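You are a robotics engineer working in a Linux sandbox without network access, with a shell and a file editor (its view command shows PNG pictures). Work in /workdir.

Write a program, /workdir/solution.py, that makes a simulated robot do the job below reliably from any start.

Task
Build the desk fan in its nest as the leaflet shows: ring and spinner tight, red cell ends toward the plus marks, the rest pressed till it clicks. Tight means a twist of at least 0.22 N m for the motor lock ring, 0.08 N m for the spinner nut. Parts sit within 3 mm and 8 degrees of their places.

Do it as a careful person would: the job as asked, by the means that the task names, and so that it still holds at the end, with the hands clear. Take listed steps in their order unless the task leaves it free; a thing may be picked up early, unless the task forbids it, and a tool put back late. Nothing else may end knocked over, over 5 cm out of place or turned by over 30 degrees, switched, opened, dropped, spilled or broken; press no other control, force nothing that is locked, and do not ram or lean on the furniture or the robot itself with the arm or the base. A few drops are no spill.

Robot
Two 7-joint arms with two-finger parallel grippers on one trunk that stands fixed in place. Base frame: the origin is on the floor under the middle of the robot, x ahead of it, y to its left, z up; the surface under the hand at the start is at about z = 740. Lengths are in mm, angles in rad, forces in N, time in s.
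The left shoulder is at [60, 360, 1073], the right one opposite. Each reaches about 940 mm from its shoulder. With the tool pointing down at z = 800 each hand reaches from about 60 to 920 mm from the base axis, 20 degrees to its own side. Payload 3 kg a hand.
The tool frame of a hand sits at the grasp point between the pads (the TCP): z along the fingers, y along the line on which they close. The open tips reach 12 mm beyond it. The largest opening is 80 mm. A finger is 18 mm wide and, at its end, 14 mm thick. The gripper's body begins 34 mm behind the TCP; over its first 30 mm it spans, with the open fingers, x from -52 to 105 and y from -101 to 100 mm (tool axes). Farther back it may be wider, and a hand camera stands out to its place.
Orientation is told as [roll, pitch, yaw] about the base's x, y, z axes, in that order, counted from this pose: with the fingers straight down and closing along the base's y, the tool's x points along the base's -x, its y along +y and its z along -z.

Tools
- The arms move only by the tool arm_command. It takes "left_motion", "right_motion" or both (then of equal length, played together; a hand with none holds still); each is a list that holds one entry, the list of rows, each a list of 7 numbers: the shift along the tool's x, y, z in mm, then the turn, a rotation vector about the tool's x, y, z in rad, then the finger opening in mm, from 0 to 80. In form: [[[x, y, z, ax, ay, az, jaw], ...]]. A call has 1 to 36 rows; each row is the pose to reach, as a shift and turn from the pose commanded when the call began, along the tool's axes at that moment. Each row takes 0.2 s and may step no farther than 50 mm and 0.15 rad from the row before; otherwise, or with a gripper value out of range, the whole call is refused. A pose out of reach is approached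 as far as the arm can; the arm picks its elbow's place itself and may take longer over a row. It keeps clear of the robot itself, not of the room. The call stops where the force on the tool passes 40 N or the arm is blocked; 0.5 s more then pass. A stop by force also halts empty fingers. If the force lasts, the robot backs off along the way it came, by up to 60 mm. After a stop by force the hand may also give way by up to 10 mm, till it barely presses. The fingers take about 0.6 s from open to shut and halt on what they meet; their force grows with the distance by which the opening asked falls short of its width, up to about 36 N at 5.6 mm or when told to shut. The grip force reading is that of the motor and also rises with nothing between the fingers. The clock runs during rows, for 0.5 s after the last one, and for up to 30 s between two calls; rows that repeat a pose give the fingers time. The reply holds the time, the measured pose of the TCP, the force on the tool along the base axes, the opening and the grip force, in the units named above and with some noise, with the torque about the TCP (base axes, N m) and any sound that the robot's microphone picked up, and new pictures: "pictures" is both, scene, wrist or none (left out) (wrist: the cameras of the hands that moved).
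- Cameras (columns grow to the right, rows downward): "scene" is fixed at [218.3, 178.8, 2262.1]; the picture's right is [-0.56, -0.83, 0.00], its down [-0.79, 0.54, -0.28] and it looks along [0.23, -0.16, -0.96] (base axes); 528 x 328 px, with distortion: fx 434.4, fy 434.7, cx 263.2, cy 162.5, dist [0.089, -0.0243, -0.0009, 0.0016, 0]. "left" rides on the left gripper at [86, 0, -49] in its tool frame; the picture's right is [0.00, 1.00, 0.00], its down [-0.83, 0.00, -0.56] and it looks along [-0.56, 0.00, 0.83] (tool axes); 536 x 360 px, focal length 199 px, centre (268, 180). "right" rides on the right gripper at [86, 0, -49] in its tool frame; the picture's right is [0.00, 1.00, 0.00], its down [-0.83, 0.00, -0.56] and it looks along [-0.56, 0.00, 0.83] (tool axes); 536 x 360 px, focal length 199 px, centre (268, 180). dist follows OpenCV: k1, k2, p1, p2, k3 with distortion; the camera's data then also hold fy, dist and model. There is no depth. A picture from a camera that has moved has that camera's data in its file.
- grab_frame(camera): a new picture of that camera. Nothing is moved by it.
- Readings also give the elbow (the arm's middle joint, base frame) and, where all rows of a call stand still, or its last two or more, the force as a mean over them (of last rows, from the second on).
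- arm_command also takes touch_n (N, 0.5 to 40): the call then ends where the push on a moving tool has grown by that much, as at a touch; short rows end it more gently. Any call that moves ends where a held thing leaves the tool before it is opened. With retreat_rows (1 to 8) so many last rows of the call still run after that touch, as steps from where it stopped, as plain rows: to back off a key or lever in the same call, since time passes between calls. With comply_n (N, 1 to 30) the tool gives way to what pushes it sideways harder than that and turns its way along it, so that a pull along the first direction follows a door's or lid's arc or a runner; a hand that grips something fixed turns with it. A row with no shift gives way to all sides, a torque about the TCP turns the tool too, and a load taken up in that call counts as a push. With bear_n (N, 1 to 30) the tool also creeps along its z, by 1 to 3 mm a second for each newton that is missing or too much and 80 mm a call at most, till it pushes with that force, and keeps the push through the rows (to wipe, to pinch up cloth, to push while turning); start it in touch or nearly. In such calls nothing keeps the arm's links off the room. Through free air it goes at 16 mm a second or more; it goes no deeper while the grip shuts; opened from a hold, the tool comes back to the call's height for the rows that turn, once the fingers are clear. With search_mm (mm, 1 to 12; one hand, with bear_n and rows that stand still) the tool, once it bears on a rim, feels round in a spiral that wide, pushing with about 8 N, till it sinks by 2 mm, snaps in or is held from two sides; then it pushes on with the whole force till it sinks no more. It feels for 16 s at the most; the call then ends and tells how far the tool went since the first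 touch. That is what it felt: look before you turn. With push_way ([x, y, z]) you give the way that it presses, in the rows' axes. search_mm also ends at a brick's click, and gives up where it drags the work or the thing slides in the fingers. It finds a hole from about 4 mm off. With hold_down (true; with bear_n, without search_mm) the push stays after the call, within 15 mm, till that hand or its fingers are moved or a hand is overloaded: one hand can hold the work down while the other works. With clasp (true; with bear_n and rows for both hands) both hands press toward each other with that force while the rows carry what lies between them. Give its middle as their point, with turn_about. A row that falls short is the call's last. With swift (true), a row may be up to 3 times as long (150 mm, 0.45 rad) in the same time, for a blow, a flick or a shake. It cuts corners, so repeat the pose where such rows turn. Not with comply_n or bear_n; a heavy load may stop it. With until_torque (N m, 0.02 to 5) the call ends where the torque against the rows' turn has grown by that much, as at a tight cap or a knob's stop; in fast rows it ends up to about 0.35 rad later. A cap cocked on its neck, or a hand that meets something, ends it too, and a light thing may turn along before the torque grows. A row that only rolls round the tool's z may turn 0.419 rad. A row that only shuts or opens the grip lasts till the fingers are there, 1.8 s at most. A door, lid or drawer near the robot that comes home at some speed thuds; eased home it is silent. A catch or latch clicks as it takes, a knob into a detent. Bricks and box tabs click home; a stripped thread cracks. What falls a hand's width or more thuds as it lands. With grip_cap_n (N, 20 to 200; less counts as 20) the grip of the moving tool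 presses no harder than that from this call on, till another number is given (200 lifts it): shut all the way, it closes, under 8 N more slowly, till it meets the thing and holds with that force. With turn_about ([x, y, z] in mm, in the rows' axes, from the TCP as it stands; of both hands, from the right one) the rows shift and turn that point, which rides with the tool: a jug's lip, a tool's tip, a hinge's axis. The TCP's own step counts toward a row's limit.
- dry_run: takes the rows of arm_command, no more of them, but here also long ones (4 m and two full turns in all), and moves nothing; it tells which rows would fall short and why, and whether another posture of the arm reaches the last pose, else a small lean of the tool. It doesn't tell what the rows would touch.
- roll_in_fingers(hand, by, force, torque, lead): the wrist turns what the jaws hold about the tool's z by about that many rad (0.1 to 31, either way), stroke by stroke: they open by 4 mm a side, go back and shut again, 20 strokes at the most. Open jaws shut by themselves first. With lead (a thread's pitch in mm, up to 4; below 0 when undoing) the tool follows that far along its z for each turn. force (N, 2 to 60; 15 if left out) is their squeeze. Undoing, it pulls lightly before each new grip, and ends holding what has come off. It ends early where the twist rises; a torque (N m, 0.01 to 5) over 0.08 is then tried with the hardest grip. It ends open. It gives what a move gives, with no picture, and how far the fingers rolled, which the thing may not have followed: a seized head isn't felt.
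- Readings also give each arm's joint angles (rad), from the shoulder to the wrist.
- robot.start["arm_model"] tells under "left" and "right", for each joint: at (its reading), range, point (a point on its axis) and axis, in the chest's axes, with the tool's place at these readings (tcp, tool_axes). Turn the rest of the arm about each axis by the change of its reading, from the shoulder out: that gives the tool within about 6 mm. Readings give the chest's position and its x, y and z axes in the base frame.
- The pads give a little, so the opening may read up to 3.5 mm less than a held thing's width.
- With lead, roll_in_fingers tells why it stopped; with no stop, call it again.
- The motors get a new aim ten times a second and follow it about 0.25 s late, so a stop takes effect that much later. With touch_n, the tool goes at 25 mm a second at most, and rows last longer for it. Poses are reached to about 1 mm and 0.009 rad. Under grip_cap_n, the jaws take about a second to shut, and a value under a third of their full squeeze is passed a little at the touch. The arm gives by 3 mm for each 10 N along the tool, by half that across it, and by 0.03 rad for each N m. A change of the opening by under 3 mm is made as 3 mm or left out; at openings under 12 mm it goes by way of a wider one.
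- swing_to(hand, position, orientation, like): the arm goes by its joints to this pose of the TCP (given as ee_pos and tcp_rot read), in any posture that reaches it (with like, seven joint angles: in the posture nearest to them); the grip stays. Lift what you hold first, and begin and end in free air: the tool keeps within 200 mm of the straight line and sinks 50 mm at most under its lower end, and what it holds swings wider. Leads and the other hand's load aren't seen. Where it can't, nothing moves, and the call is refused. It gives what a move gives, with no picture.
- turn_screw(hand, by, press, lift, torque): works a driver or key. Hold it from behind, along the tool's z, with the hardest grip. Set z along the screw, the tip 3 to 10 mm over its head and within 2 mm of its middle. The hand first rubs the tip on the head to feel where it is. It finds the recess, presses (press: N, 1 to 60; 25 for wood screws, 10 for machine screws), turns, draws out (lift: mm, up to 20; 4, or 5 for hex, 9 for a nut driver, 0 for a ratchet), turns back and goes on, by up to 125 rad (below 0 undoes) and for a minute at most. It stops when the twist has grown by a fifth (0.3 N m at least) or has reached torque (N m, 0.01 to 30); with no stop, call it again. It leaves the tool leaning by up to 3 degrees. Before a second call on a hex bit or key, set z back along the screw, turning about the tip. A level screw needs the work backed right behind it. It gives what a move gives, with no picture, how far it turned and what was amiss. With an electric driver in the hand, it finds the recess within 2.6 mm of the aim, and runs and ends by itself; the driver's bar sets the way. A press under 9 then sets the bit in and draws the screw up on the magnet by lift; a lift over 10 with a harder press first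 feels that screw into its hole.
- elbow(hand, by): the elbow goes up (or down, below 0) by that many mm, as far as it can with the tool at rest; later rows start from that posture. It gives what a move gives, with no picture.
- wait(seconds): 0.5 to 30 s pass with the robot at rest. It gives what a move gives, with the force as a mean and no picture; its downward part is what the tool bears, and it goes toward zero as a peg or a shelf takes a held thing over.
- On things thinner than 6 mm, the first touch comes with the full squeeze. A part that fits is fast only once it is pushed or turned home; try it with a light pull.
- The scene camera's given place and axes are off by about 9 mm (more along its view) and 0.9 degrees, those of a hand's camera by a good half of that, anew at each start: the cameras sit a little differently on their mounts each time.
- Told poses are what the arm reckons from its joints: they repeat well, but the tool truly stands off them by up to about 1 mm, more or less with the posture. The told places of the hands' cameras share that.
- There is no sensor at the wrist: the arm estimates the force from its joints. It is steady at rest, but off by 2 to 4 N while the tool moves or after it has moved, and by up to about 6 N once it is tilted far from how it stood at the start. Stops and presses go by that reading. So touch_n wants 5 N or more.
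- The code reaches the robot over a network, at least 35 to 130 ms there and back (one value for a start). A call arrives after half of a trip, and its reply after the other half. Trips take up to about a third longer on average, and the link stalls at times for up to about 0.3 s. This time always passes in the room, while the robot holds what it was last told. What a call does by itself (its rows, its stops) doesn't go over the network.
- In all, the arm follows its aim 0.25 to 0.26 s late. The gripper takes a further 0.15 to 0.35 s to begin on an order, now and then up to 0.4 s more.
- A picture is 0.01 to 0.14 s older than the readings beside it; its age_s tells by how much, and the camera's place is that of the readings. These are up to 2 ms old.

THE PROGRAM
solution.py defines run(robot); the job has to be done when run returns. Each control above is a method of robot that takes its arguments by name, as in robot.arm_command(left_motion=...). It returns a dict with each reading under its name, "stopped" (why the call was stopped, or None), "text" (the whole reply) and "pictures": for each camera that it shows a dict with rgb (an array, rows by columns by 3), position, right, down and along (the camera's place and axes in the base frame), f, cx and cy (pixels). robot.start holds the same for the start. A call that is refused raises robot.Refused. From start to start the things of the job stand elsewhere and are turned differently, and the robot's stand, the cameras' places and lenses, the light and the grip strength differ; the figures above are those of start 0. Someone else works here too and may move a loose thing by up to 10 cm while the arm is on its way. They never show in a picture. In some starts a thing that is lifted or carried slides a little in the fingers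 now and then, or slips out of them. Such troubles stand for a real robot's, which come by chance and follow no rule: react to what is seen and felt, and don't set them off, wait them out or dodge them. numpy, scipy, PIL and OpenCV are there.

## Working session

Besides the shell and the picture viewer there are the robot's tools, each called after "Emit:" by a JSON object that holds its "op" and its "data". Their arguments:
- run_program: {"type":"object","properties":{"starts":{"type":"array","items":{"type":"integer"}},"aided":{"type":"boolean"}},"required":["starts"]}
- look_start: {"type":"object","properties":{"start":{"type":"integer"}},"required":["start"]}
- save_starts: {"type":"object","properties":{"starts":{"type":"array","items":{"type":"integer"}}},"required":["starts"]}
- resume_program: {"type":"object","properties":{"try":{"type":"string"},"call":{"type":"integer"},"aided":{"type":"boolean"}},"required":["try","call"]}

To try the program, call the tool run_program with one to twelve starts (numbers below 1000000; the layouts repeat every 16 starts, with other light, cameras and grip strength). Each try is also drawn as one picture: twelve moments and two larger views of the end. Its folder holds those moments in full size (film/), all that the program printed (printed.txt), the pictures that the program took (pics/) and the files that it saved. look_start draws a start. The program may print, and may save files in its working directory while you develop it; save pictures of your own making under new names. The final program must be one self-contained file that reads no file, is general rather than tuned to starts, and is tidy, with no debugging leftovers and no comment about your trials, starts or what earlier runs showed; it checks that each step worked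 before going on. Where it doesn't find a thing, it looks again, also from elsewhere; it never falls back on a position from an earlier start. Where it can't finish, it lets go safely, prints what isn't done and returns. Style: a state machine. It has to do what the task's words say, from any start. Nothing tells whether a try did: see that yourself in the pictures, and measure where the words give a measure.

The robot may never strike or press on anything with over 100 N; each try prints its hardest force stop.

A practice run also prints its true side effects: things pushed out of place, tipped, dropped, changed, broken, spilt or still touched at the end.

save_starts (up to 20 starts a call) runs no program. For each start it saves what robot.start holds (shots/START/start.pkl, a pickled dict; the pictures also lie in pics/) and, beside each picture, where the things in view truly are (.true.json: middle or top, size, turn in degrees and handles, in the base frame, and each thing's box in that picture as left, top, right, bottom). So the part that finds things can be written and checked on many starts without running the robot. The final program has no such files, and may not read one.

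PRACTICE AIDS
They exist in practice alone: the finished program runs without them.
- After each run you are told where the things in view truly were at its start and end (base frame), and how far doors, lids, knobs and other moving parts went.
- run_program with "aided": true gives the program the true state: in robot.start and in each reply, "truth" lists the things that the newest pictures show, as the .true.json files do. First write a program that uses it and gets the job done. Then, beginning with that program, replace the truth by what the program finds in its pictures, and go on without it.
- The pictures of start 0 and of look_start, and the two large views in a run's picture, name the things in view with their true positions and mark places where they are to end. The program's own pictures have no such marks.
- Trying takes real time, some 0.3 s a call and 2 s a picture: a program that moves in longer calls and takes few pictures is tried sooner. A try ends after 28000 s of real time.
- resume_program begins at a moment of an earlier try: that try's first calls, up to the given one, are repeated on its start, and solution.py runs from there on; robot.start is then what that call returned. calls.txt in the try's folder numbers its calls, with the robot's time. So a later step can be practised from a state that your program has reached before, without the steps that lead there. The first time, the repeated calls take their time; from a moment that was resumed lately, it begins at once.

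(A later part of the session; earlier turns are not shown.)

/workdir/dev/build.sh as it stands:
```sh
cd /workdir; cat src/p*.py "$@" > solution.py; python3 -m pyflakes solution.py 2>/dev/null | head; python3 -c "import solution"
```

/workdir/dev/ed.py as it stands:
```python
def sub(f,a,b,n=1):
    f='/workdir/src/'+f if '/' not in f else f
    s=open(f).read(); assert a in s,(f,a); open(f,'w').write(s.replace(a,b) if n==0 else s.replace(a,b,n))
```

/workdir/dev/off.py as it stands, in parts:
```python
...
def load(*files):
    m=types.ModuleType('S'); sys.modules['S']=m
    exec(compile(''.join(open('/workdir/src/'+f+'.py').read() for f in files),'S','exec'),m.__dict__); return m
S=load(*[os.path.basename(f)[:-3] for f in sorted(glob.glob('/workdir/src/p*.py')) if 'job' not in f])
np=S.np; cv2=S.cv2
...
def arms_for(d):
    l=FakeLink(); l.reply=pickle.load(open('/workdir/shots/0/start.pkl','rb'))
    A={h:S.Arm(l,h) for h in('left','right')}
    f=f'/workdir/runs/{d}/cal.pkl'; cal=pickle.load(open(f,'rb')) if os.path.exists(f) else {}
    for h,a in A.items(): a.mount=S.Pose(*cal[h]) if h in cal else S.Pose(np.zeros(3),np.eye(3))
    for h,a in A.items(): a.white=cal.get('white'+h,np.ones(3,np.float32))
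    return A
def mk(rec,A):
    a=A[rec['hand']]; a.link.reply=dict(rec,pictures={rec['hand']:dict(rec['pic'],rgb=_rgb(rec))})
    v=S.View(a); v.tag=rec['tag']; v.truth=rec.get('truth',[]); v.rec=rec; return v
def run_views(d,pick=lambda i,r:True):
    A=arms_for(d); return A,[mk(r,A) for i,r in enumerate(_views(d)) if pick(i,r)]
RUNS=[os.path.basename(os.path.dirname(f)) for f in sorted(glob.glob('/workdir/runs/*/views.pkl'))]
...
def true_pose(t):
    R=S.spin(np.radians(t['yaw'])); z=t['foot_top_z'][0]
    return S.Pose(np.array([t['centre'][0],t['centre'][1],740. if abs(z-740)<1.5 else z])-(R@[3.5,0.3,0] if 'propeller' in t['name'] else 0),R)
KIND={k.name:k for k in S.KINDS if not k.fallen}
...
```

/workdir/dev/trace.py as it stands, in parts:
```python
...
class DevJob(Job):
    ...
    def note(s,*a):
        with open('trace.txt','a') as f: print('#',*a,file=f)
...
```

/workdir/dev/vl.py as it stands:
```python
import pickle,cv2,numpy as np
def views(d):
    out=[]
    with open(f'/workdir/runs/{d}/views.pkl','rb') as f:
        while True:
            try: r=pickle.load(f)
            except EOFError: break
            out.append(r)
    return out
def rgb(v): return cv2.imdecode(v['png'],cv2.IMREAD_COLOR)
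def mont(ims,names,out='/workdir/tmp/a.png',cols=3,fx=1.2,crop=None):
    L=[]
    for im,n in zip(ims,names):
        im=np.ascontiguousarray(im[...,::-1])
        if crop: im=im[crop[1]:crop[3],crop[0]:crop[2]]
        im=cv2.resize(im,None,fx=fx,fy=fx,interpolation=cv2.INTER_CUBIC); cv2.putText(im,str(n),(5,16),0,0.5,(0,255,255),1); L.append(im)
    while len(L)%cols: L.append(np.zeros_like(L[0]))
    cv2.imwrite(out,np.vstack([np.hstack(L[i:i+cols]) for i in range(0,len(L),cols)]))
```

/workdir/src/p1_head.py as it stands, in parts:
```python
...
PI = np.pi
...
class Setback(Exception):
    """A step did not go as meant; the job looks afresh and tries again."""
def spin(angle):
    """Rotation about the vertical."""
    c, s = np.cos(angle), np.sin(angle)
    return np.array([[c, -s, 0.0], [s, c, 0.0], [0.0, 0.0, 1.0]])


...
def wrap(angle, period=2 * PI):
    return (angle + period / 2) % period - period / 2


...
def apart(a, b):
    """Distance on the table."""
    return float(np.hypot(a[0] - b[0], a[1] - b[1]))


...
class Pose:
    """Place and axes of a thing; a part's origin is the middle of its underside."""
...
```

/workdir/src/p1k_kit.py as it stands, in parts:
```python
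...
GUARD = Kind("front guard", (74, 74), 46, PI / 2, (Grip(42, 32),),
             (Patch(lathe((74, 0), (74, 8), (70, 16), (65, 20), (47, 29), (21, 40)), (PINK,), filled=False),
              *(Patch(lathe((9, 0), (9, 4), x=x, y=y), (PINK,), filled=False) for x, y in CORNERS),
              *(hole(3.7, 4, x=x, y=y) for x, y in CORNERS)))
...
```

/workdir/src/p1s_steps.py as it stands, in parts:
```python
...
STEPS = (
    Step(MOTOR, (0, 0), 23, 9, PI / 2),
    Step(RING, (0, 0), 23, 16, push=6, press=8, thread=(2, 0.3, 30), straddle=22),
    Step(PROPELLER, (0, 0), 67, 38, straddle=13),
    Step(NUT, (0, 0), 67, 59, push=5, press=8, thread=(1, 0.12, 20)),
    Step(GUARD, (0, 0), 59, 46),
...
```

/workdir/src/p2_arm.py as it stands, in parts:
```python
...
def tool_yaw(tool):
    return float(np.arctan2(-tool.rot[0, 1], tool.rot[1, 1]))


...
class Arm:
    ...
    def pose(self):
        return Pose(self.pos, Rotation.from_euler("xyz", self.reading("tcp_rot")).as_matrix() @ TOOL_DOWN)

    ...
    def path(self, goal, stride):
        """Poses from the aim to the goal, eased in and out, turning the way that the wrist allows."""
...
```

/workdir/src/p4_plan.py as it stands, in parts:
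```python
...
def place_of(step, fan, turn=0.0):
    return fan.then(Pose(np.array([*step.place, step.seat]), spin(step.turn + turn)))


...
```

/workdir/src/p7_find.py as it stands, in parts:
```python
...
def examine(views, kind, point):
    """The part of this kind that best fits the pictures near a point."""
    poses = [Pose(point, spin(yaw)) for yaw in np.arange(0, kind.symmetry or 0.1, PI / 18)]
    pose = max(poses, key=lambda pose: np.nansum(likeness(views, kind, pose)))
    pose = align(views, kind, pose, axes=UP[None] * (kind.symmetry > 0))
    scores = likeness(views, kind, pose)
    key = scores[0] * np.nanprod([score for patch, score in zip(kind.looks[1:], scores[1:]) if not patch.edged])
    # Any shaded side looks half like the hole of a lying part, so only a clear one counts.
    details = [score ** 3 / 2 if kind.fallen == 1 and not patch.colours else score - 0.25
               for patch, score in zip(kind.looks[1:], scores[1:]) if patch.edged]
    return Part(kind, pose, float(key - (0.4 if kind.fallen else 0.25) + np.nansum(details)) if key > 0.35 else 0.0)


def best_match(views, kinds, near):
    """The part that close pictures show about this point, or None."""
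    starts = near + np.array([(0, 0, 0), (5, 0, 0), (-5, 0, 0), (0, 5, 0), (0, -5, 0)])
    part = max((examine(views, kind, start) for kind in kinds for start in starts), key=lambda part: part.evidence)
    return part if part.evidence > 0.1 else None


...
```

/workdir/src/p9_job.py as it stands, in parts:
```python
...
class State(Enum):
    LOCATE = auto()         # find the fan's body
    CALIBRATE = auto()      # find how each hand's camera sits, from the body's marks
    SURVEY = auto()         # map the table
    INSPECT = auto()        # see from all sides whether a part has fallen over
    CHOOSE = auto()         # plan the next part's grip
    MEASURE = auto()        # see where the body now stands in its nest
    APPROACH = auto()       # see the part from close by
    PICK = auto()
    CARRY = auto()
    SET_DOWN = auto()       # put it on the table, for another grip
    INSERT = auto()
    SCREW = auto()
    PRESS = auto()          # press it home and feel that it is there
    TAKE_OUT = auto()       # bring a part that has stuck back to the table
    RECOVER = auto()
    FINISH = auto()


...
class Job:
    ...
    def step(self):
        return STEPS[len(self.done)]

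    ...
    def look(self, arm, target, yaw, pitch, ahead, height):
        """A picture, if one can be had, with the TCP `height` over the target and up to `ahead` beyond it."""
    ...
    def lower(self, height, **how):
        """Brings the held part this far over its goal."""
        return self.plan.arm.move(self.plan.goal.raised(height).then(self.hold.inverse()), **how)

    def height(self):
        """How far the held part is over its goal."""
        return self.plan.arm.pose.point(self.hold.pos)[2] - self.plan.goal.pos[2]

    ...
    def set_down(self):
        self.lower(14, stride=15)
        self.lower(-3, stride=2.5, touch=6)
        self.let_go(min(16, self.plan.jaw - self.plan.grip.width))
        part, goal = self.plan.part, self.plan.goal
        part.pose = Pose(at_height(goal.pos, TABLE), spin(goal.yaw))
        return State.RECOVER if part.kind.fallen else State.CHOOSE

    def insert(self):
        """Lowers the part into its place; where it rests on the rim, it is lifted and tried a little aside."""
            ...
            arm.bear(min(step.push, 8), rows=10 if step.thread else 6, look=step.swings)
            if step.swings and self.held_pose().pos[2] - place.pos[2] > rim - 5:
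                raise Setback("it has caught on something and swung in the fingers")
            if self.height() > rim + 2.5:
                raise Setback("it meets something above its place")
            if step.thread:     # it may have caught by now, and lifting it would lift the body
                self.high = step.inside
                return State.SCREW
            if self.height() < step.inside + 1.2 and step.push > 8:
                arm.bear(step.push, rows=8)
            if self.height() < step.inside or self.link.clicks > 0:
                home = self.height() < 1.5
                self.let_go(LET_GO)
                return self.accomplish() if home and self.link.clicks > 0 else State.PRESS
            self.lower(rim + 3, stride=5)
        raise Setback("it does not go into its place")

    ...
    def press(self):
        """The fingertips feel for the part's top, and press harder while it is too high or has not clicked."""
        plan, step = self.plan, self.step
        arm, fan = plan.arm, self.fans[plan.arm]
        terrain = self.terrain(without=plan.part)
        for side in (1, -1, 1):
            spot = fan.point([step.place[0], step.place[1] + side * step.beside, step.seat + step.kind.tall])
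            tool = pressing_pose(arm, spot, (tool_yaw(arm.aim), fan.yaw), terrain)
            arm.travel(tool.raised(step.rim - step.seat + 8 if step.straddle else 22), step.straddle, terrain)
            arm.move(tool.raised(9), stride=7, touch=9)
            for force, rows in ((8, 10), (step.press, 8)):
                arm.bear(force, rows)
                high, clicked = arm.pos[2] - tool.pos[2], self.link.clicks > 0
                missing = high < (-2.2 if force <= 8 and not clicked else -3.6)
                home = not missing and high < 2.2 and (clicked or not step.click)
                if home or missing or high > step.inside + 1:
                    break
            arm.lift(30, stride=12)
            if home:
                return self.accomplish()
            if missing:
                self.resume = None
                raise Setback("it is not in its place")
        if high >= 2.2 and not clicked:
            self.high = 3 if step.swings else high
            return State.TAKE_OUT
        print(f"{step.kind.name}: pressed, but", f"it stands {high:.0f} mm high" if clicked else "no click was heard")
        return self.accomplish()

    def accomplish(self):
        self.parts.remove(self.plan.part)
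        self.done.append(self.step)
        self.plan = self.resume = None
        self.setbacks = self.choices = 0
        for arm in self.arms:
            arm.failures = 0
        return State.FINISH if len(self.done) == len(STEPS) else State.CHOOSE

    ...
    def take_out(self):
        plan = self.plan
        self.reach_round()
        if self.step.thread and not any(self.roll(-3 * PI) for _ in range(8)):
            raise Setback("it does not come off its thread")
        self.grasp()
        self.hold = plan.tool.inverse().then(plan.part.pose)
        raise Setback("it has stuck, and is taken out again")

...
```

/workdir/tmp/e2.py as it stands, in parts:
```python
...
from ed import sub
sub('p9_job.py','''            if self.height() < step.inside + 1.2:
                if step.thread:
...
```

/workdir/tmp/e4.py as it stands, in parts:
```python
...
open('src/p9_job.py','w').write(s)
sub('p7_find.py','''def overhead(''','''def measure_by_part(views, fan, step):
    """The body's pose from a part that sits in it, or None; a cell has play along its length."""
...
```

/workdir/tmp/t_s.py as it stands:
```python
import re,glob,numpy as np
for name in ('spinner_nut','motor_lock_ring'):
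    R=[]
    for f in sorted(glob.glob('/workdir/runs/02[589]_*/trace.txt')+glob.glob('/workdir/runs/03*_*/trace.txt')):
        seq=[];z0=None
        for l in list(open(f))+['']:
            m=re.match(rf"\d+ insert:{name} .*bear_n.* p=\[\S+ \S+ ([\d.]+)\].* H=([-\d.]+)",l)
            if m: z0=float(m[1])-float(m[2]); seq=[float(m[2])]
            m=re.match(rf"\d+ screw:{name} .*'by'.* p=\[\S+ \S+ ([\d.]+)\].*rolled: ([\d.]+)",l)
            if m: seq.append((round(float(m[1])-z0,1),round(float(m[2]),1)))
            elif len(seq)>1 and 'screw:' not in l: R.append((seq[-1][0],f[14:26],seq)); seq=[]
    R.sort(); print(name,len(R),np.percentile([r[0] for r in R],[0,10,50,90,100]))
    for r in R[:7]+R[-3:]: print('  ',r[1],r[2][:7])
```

```bash
cd /workdir; cat > tmp/t_g.py <<'E'
import sys; sys.path.insert(0,'/workdir/dev')
from off import *
A,V=run_views('031_start149',lambda i,r: r['ndone'] in(4,5,6) and r['tag'].split(':')[0] in('approach','measure'))
print([(v.tag,v.rec['ncall']) for v in V])
ims=[v.rgb.astype(np.uint8) for v in V if ('guard' in v.tag and 'approach' in v.tag) or ('cap' in v.tag and 'measure' in v.tag)]
mont(ims,[str(i) for i in range(len(ims))],cols=2,fx=1.4)
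E
python3 tmp/t_g.py; grep -n -A8 "FORCESTOP\|^20[0-4] " runs/031_start147/trace.txt | cut -c1-330 | sed -n 1,10p; grep "# plan" runs/031_start147/trace.txt | sed -n 5,8p
```

```text
[('measure:front_guard', 196), ('approach:front_guard', 199), ('approach:front_guard', 200), ('measure:retaining_cap', 221), ('approach:retaining_cap', 224), ('approach:retaining_cap', 225), ('measure:retaining_cap', 242), ('approach:retaining_cap', 245), ('approach:retaining_cap', 246)]
219:200 carry:retaining_cap l t=638.8 n=6  p=[790.5, 199.8, 815.5] r=[0.002, 0.456, -2.88] F=[0.1, 1.5, -0.7] Tz=-0.01 w=14.9 q3=0.141 H=57.3 
220:201 set_down:retaining_cap l t=640.4 n=5  p=[790.2, 200.0, 772.0] r=[0.002, 0.456, -2.88] F=[-0.1, 2.5, 0.6] Tz=-0.03 w=14.9 q3=0.099 H=13.8 
221:202 set_down:retaining_cap l t=642.8 n=9 {'touch_n': 6} p=[790.2, 199.4, 757.2] r=[0.003, 0.456, -2.88] F=[0.3, 2.1, 3.5] Tz=0.01 w=14.9 q3=0.086 H=-1.0 
222:203 set_down:retaining_cap l t=643.9 n=3  p=[789.8, 199.3, 755.2] r=[0.002, 0.456, -2.88] F=[-0.2, 2.2, 0.2] Tz=-0.16 w=32.0 q3=0.086 stopped in row 1 (left hand): the force on the tool passed its limit at 40 N (the readings are from after the stop); the commanded pose is now the measured one
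223:204 set_down:retaining_cap l t=645.5 n=5  p=[789.7, 199.5, 785.0] r=[0.003, 0.457, -2.88] F=[-0.5, 1.7, -1.3] Tz=0.02 w=32.0 q3=0.112 
224-# plan 0 left final [790. 200. 757.] 16 32.0 yaw -2.36 pitch 0.26 -> [798.  39. 790.] yaw -2.62 cost 4.0 cpu 0.6
225-205 measure:retaining_cap l t=647.6 n=5  p=[789.3, 200.0, 889.2] r=[0.003, 0.456, -2.88] F=[0.5, 1.5, -0.5] Tz=-0.05 w=32.0 q3=0.222 
226-206 measure:retaining_cap l t=650.0 n=9  p=[594.7, -30.6, 890.6] r=[-0.004, -0.002, -2.618] F=[1.4, 1.8, 1.4] Tz=0.09 w=79.5 q3=0.483 
227-207 measure:retaining_cap l t=651.0 n=2 {'pictures': 'wrist'} p=[594.7, -31.1, 860.3] r=[0.002, -0.001, -2.627] F=[-0.6, 1.6, 1.4] Tz=0.09 w=79.5 q3=0.464 
228-# fan left [735.46 -21.26] -0.0063 goal [797.35  39.85]
# plan 0 left final [783. 217. 785.] 42 58.0 yaw -1.39 pitch -0.13 -> [736. -20. 786.] yaw -1.31 cost 1.1 cpu 0.1
# plan 0 left RELAY [856.  97. 758.] 16 32.0 yaw -2.88 pitch 0.45 -> [790. 200. 740.] yaw -2.88 cost 10.2 cpu 3.0
# plan 0 left final [790. 200. 757.] 16 32.0 yaw -2.36 pitch 0.26 -> [798.  39. 790.] yaw -2.62 cost 4.0 cpu 0.6
# plan 0 right final [510.  24. 757.] 16 32.0 yaw 2.88 pitch 0.26 -> [797. -83. 790.] yaw 2.62 cost 2.7 cpu 0.9
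```

View /workdir/tmp/a.png

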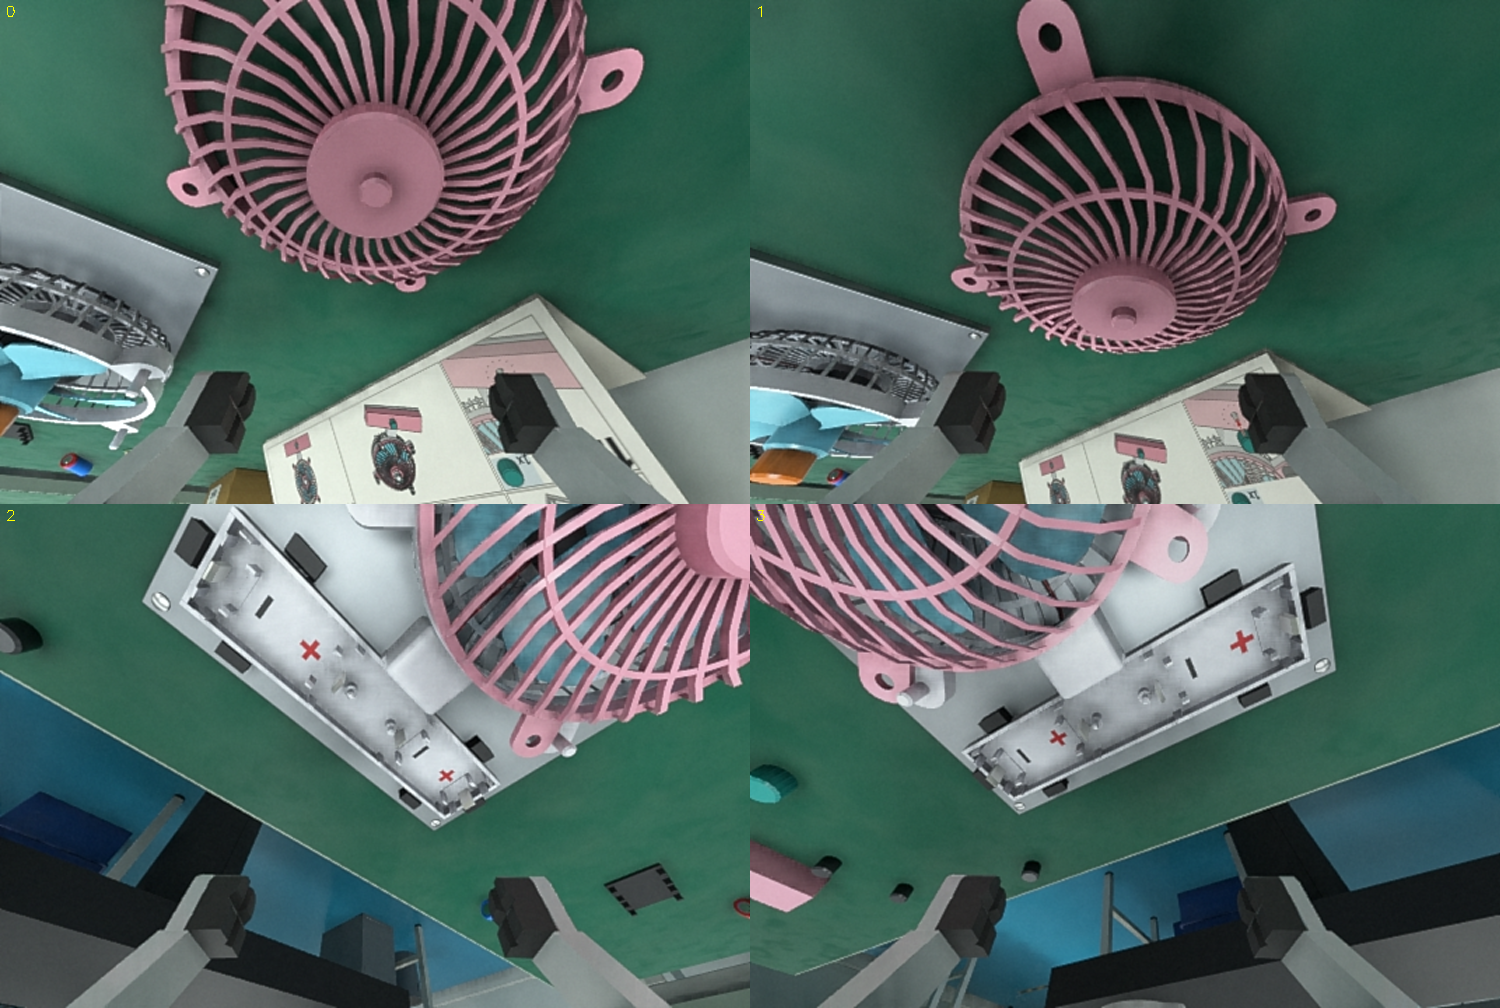

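```bash
cd /workdir; ls shots | tr '\n' ' '; ls shots/0 shots/0/pics; cat > tmp/t_g2.py <<'E'
import sys,json; sys.path.insert(0,'/workdir/dev')
from off import *
from off import _views
def truths(n):
    T={}
    for f in glob.glob(f'/workdir/shots/{n%16}/**/*.true.json',recursive=True):
        j=json.load(open(f))
        for t in (j if isinstance(j,list) else j['things']): T[t['name'],round(t['centre'][0]/20),round(t['centre'][1]/20)]=t
    return list(T.values())
out=[]
for d in RUNS:
    if int(d[:3])<25 or 'start' not in d: continue
    try: n=int(d.split('start')[1])
    except: continue
    T=truths(n); R=list(_views(d)); seen=set()
    for r0,r1 in zip(R,R[1:]):
        if r0['tag'].startswith('approach') and r1['tag']==r0['tag'] and r1['ncall']-r0['ncall']<=3 and np.allclose(r0['part'][0],r1['part'][0]):
            name=r0['tag'].split(':')[1].replace('_',' ')
            c=[t for t in T if t['name']==name and np.hypot(*(np.array(t['centre'][:2])-r0['part'][0][:2]))<8]
            key=(name,c and tuple(c[0]['centre']) or 0)
            if c and key not in seen: seen.add(key); out.append((d,name,c[0],r0,r1))
pickle.dump(out,open('/workdir/tmp/close2.pkl','wb')); print(len(out))
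E
python3 tmp/t_g2.py
```

```text
0 1 10 11 12 13 14 15 2 3 4 5 6 7 8 9 shots/0:
pics
start.pkl

shots/0/pics:
000_left.json
000_left.png
000_left.true.json
000_right.json
000_right.png
000_right.true.json
000_scene.json
000_scene.png
000_scene.true.json
854
```

```bash
cd /workdir; cat > tmp/t_g3.py <<'E'
import sys,json; sys.path.insert(0,'/workdir/dev')
from off import *
from collections import defaultdict
names=sys.argv[1:]
D=defaultdict(list); AR={}
for d,n,t,r0,r1 in pickle.load(open('/workdir/tmp/close2.pkl','rb')):
    if names and not any(k in n for k in names): continue
    A=AR.get(d) or AR.setdefault(d,arms_for(d)); V=[mk(r0,A),mk(r1,A)]; k=KIND[n]; tp=true_pose(t)
    t0=time.process_time(); p=S.best_match(V,[k],r0['part'][0]); t0=time.process_time()-t0
    if p is None: print(d,n,'None'); continue
    sy=np.degrees(S.wrap(S.Pose(*r0['part']).yaw-tp.yaw,k.symmetry)) if k.symmetry else 0
    dy=np.degrees(S.wrap(p.pose.yaw-tp.yaw,k.symmetry)) if k.symmetry else 0
    D[n].append((dy,sy,S.apart(p.pose.pos,tp.pos),p.evidence,t0,d))
for n,R in D.items():
    X=np.array([r[:5] for r in R]); print(n,len(R),'close yaw',np.round(np.percentile(X[:,0],[0,10,50,90,100]),1),'survey yaw',np.round(np.percentile(X[:,1],[0,10,50,90,100]),1),'pos',np.round(np.percentile(X[:,2],[50,90,100]),1),'ev',np.round(np.percentile(X[:,3],[0,50]),2),'cpu',round(X[:,4].mean(),2))
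    for r in R:
        if abs(r[0])>2: print('    ',r[5],np.round(r[:4],1))
E
python3 tmp/t_g3.py guard board cover cell motor
```

```text
025_start102 front guard None
025_start104 front guard None
028_start114 battery cell None
028_start119 battery cell None
028_start120 motor lock ring None
029_start130 front guard None
029_start131 battery cell None
030_start135 front guard None
031_start144 motor lock ring None
031_start147 battery cell None
fan motor 60 close yaw [-2.  -1.  -0.1  1.1 11.2] survey yaw [-4.8 -3.1 -0.4  4.1 34.5] pos [1.3 2.4 3.3] ev [1.02 1.17] cpu 0.16
     030_start141 [11.2  0.3  0.6  1. ]
     031_start151 [ 7.  -1.9  0.9  1.2]
motor lock ring 57 close yaw [0. 0. 0. 0. 0.] survey yaw [0. 0. 0. 0. 0.] pos [1.4 2.1 2.7] ev [1.04 1.27] cpu 0.12
front guard 54 close yaw [-0.8 -0.5 -0.2  0.5  7. ] survey yaw [-8.9 -0.5 -0.2  0.4  8.5] pos [0.8 1.5 1.9] ev [0.12 4.93] cpu 0.42
     030_start133 [2.9 0.  0.3 0.1]
     031_start149 [ 7.  -0.   1.3  0.2]
battery cell 109 close yaw [-0.7 -0.5 -0.   0.4  0.6] survey yaw [-1.7 -0.6 -0.   0.5  1. ] pos [1.4 2.2 3. ] ev [0.81 1.26] cpu 0.28
speed board 54 close yaw [-2.4 -0.8 -0.1  0.5  0.8] survey yaw [-56.9 -41.7  -0.7   1.1   2.4] pos [1.2 2.2 3.4] ev [1.81 2.04] cpu 0.2
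     025_start111 [ -2.4 -35.9   2.2   2.1]
foot cover 54 close yaw [-0.7 -0.6 -0.1  0.1  0.4] survey yaw [-0.7 -0.6 -0.1  0.3  0.4] pos [0.9 1.6 2. ] ev [1.41 1.5 ] cpu 0.19
```

```bash
cd /workdir; cat > tmp/e3.py <<'E'
import sys; sys.path.insert(0,'/workdir/dev')
from ed import sub
sub('p7_find.py','''    poses = [Pose(point, spin(yaw)) for yaw in np.arange(0, kind.symmetry or 0.1, PI / 18)]
''','''    poses = [Pose(point, spin(yaw)) for yaw in np.arange(0, kind.symmetry or 0.01, min(PI / 18, 4 / kind.radius))]
''')
E
python3 tmp/e3.py; python3 tmp/t_g3.py guard cover cell; cat > tmp/t_g4.py <<'E'
import sys,json; sys.path.insert(0,'/workdir/dev')
from off import *
from off import _views
rows=[]
for d in RUNS:
    if int(d[:3])<29: continue
    A,V=run_views(d,lambda i,r: r['ndone']==5 and r['tag'].startswith('measure'))
    if not V: continue
    v=V[0]; place=S.place_of(S.STEPS[4],S.Pose(*v.rec['fan']))
    p=S.examine([v],S.GUARD,place.pos)
    rows.append((d,round(np.degrees(S.wrap(p.pose.yaw-place.yaw,S.PI/2)),1),round(S.apart(p.pose.pos,place.pos),1),round(p.evidence,2)))
print(rows)
E
python3 tmp/t_g4.py
```

```text
025_start102 front guard None
025_start104 front guard None
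028_start114 battery cell None
028_start119 battery cell None
029_start130 front guard None
029_start131 battery cell None
030_start135 front guard None
031_start147 battery cell None
front guard 54 close yaw [-0.8 -0.6 -0.2  0.4  0.7] survey yaw [-8.9 -0.5 -0.2  0.4  8.5] pos [0.8 1.5 1.9] ev [4.45 4.94] cpu 1.01
battery cell 109 close yaw [-0.7 -0.5 -0.1  0.3  0.5] survey yaw [-1.7 -0.6 -0.   0.5  1. ] pos [1.4 2.2 3. ] ev [0.81 1.26] cpu 0.36
foot cover 54 close yaw [-0.7 -0.6 -0.1  0.1  0.4] survey yaw [-0.7 -0.6 -0.1  0.3  0.4] pos [0.9 1.6 2. ] ev [1.41 1.5 ] cpu 0.51
[('029_start119', np.float64(-0.0), 0.2, 1.91), ('029_start121', np.float64(0.0), 0.9, 1.54), ('029_start122', np.float64(0.2), 0.2, 1.87), ('029_start124', np.float64(0.0), 0.5, 1.54), ('029_start125', np.float64(-0.3), 0.7, 2.13), ('029_start126', np.float64(-0.3), 0.5, 1.98), ('029_start127', np.float64(-0.1), 0.5, 2.51), ('029_start128', np.float64(0.2), 0.6, 1.49), ('029_start129', np.float64(0.2), 0.1, 1.5), ('029_start130', np.float64(-0.1), 0.9, 2.1), ('029_start131', np.float64(-0.0), 0.7, 1.98), ('029_start132', np.float64(0.3), 1.0, 1.49), ('030_start126', np.float64(-0.1), 0.3, 1.93), ('030_start127', np.float64(-0.1), 1.0, 2.36), ('030_start133', np.float64(0.0), 0.5, 1.61), ('030_start134', np.float64(0.1), 0.4, 1.94), ('030_start135', np.float64(-0.2), 0.5, 2.28), ('030_start136', np.float64(-0.2), 0.7, 2.36), ('030_start137', np.float64(0.4), 0.3, 1.59), ('030_start138', np.float64(-0.2), 0.8, 1.75), ('030_start139', np.float64(0.3), 0.1, 1.29), ('030_start141', np.float64(0.5), 0.3, 1.56), ('030_start142', np.float64(0.4), 0.3, 1.49), ('031_start138', np.float64(0.2), 0.7, 1.97), ('031_start140', np.float64(-0.3), 1.5, 2.24), ('031_start143', np.float64(0.1), 0.3, 1.52), ('031_start144',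 np.float64(0.2), 0.8, 1.99), ('031_start145', np.float64(0.1), 0.6, 1.93), ('031_start146', np.float64(-0.1), 0.5, 1.57), ('031_start147', np.float64(-0.0), 0.1, 1.49), ('031_start148', np.float64(-0.1), 1.1, 2.03), ('031_start149', np.float64(-8.0), 0.5, 1.55), ('031_start150', np.float64(-0.0), 0.2, 2.03), ('031_start151', np.float64(0.2), 0.9, 1.94), ('031_start152', np.float64(-0.1), 1.2, 1.82)]
```

```bash
cd /workdir; cat > tmp/e4.py <<'E'
import sys; sys.path.insert(0,'/workdir/dev')
from ed import sub
sub('p9_job.py','''    TAKE_OUT = auto() ''','''    SIGHT = auto()          # see that the guard's lugs are on their posts
    TAKE_OUT = auto() ''')
sub('p9_job.py','''            if home:
                return self.accomplish()
            if missing:''','''            if home:
                return State.SIGHT if step.kind is GUARD else self.accomplish()
            if missing:''')
sub('p9_job.py','''    def accomplish(self):''','''    def sight(self):
        """The guard also sinks to its seat with its lugs beside the posts, which only a picture tells."""
        arm = self.plan.arm
        place, yaw = place_of(self.step, self.fans[arm]), tool_yaw(arm.aim)
        for turn in (0.0, 0.8, -0.8):
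            seen = examine(self.look(arm, place.pos, yaw + turn, 0.0, 10, 85), GUARD, place.pos)
            if seen.evidence > 1:
                self.high = 0
                askew = abs(wrap(seen.pose.yaw - place.yaw, GUARD.symmetry)) > 0.06
                return State.TAKE_OUT if askew else self.accomplish()
        raise Setback("it is not to be seen in its place")

    def accomplish(self):''')
sub('p9_job.py','''            if self.height() < step.inside + 1.2 and step.push > 8:''','''            if self.height() < step.inside + 1.2 and step.push > 8 and self.link.clicks <= 0:''')
sub('p9_job.py','''        self.lower(-3, stride=2.5, touch=6)''','''        self.lower(-1.5, stride=2.5, touch=6)''')
sub('p9_job.py','''"it has stuck, and is taken out again"''','''"it does not sit right, and is taken out again"''')
E
python3 tmp/e4.py; cat > tmp/inj.py <<'E'


_ins=DevJob.insert
def ins(s):
    if s.step.kind is GUARD and not getattr(s,'did',0):
        s.did=1; s.hold=Pose(s.hold.pos,s.hold.rot@spin(0.2))
    return _ins(s)
DevJob.insert=ins
_ex=examine
def examine(v,k,p):
    r=_ex(v,k,p)
    if JOB.state=='sight': JOB.note('sight',round(r.evidence,2),round(r.pose.yaw,3))
    return r
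STEPS=STEPS[:6]
E
sh dev/build.sh dev/trace.py tmp/inj.py
```

```text
(no output)
```

Emit:
{"op": "run_program", "data": {"starts": [149,148]}}

```text
start 149: the program ran to its end; ended at 814 s after 293 calls; force stops 0; side effects: none; picture: runs/032_start149/film.png
truly, at the start (base frame, mm): fan motor middle [515.0, 29.0, 769.0], turned -4.0 degrees; fan propeller middle [801.0, -154.0, 750.0], turned 125.0 degrees; front guard middle [836.0, 306.0, 763.0], turned -85.0 degrees; speed board middle [820.0, -291.0, 756.0], turned 60.0 degrees; motor lock ring middle [673.0, -139.0, 750.0], turned -178.0 degrees; spinner nut middle [544.0, -278.0, 747.0], turned 86.0 degrees; centre cap middle [683.0, 542.0, 745.0], turned 8.0 degrees; retaining cap middle [639.0, 229.0, 746.0], turned -26.0 degrees; retaining cap middle [604.0, 390.0, 746.0], turned 151.0 degrees; retaining cap middle [542.0, 370.0, 746.0], turned 46.0 degrees; retaining cap middle [507.0, 235.0, 746.0], turned 8.0 degrees; battery cell middle [545.0, -200.0, 749.0], turned -72.0 degrees; battery cell middle [745.0, -396.0, 749.0], turned 112.0 degrees; foot cover middle [687.0, 446.0, 750.0], turned 3.0 degrees; speed knob middle [681.0, 327.0, 748.0], turned -133.0 degrees; desk fan cell holder middle [665.0, -265.0, 745.0], turned -90.0 degrees
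truly, at the end (base frame, mm): fan propeller middle [732.0, 82.0, 788.0], turned 139.0 degrees; front guard middle [735.0, 80.0, 809.0], turned -90.0 degrees; speed board middle [820.0, -291.0, 756.0], turned 60.0 degrees; motor lock ring middle [735.0, 80.0, 766.0], turned -178.0 degrees; centre cap middle [683.0, 542.0, 745.0], turned 8.0 degrees; retaining cap middle [639.0, 229.0, 746.0], turned -26.0 degrees; retaining cap middle [604.0, 390.0, 746.0], turned 151.0 degrees; retaining cap middle [797.0, 141.0, 797.0], turned 32.0 degrees; retaining cap middle [507.0, 235.0, 746.0], turned 8.0 degrees; battery cell middle [545.0, -200.0, 749.0], turned -72.0 degrees; battery cell middle [745.0, -396.0, 749.0], turned 112.0 degrees; foot cover middle [687.0, 446.0, 750.0], turned 3.0 degrees; speed knob middle [681.0, 327.0, 748.0], turned -133.0 degrees
front guard: it does not sit right, and is taken out again
The fan is built.
clock 814.1 calls 293

start 148: the program ran to its end; ended at 857 s after 316 calls; force stops 0; side effects: none; picture: runs/032_start148/film.png
truly, at the start (base frame, mm): fan motor middle [465.0, -244.0, 769.0], turned 104.0 degrees; fan propeller middle [655.0, -250.0, 750.0], turned -90.0 degrees; front guard middle [566.0, 212.0, 763.0], turned -82.0 degrees; speed board middle [778.0, -325.0, 756.0], turned 37.0 degrees; motor lock ring middle [592.0, -461.0, 750.0], turned -83.0 degrees; spinner nut middle [378.0, -336.0, 747.0], turned 53.0 degrees; centre cap middle [439.0, 225.0, 745.0], turned -46.0 degrees; retaining cap middle [350.0, 38.0, 746.0], turned 111.0 degrees; retaining cap middle [389.0, -167.0, 746.0], turned -139.0 degrees; retaining cap middle [357.0, 92.0, 746.0], turned 72.0 degrees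; retaining cap middle [685.0, 326.0, 746.0], turned 17.0 degrees; battery cell middle [746.0, -164.0, 749.0], turned -97.0 degrees; battery cell middle [426.0, -464.0, 749.0], turned -115.0 degrees; foot cover middle [505.0, 411.0, 750.0], turned 155.0 degrees; speed knob middle [352.0, 149.0, 748.0], turned 42.0 degrees; desk fan cell holder middle [515.0, -365.0, 745.0], turned -90.0 degrees
truly, at the end (base frame, mm): fan propeller middle [586.0, -24.0, 788.0], turned -72.0 degrees; front guard middle [585.0, -22.0, 809.0], turned -90.0 degrees; speed board middle [778.0, -325.0, 756.0], turned 37.0 degrees; motor lock ring middle [585.0, -21.0, 766.0], turned -118.0 degrees; centre cap middle [439.0, 225.0, 745.0], turned -46.0 degrees; retaining cap middle [350.0, 38.0, 746.0], turned 111.0 degrees; retaining cap middle [389.0, -167.0, 746.0], turned -139.0 degrees; retaining cap middle [685.0, 326.0, 746.0], turned 17.0 degrees; battery cell middle [746.0, -164.0, 749.0], turned -97.0 degrees; battery cell middle [426.0, -464.0, 749.0], turned -115.0 degrees; foot cover middle [505.0, 411.0, 750.0], turned 155.0 degrees; speed knob middle [352.0, 149.0, 748.0], turned 42.0 degrees; desk fan cell holder middle [515.0, -365.0, 745.0], turned -90.0 degrees
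spinner nut: it is not where it was seen
front guard: it does not sit right, and is taken out again
The fan is built.
clock 857.3 calls 316
```

```bash
cd /workdir; grep -h "# sight" runs/032*/trace.txt; sed -i "s#runs/02\[589\]_\*/trace.txt')+glob.glob('/workdir/runs/03\*_#runs/03[1-9]_#" tmp/t_s.py; python3 tmp/t_s.py | cut -c1-150; cat >> dev/trace.py <<'E'
_ex=examine
def examine(v,k,p):
    r=_ex(v,k,p)
    if JOB.state=='sight': JOB.note('sight',round(r.evidence,2),round(r.pose.yaw,3))
    return r
E
sh dev/build.sh dev/trace.py
```

```text
# sight 4.64 1.353
# sight 4.05 -0.004
# sight 4.11 1.36
# sight 3.71 0.002
spinner_nut 14 [-0.4 -0.2  0.2  0.4  0.5]
   031_start138 [4.9, (2.9, 9.4), (0.9, 9.4), (-0.9, 9.4), (-1.7, 9.1), (-0.4, 0.0)]
   031_start148 [5.8, (4.3, 9.4), (2.5, 9.4), (1.3, 9.4), (0.1, 8.6), (-0.2, 0.0)]
   032_start148 [6.1, (5.0, 9.4), (1.7, 9.4), (1.4, 9.4), (-0.1, 8.6), (-0.2, 0.0)]
   031_start145 [5.5, (4.0, 9.4), (2.5, 9.4), (1.2, 9.4), (0.0, 9.1), (-0.1, 0.0)]
   031_start152 [4.8, (3.4, 9.4), (2.2, 9.4), (2.0, 9.4), (-1.1, 9.1), (-0.1, 0.0)]
   031_start140 [5.4, (4.1, 9.4), (3.5, 9.4), (1.2, 9.4), (0.0, 9.0), (0.2, 0.0)]
   031_start143 [5.4, (4.4, 9.4), (2.8, 9.4), (0.8, 9.4), (-0.1, 9.1), (0.2, 0.0)]
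   031_start146 [5.5, (3.4, 9.4), (2.3, 9.4), (0.3, 9.4), (-1.6, 9.3), (0.4, 0.0)]
   031_start147 [5.8, (4.3, 9.4), (2.8, 9.4), (1.6, 9.4), (-1.2, 9.1), (0.4, 0.0)]
   031_start144 [5.8, (4.2, 9.4), (2.6, 9.4), (1.5, 9.4), (-1.6, 9.1), (0.5, 0.0)]
motor_lock_ring 14 [-0.5  -0.4   0.05  0.5   0.7 ]
   031_start149 [5.5, (2.9, 9.4), (-0.7, 9.4), (-0.5, 1.5), (-0.5, 0.0)]
   031_start138 [4.1, (3.1, 9.4), (-1.0, 9.4), (0.0, 0.2), (-0.4, 0.0)]
   031_start143 [4.6, (3.4, 9.4), (-0.6, 9.4), (-0.3, 0.2), (-0.4, 0.0)]
   031_start148 [4.3, (2.1, 9.4), (-0.3, 9.4), (0.6, 0.2), (-0.3, 0.0)]
   031_start145 [4.4, (2.2, 9.4), (-0.6, 9.4), (0.2, 0.2), (-0.2, 0.0)]
   031_start150 [3.6, (2.3, 9.4), (-0.4, 9.4), (-0.2, 0.2), (0.0, 0.0)]
   032_start149 [4.1, (1.6, 9.4), (-0.6, 9.4), (0.3, 0.2), (0.0, 0.0)]
   031_start146 [4.4, (2.8, 9.4), (-0.7, 9.4), (0.6, 0.2), (0.5, 0.0)]
   032_start148 [5.6, (3.3, 9.4), (0.0, 9.4), (-0.3, 1.1), (0.5, 0.0)]
   031_start151 [4.4, (3.7, 9.4), (-0.6, 9.4), (-0.2, 0.2), (0.7, 0.0)]
```

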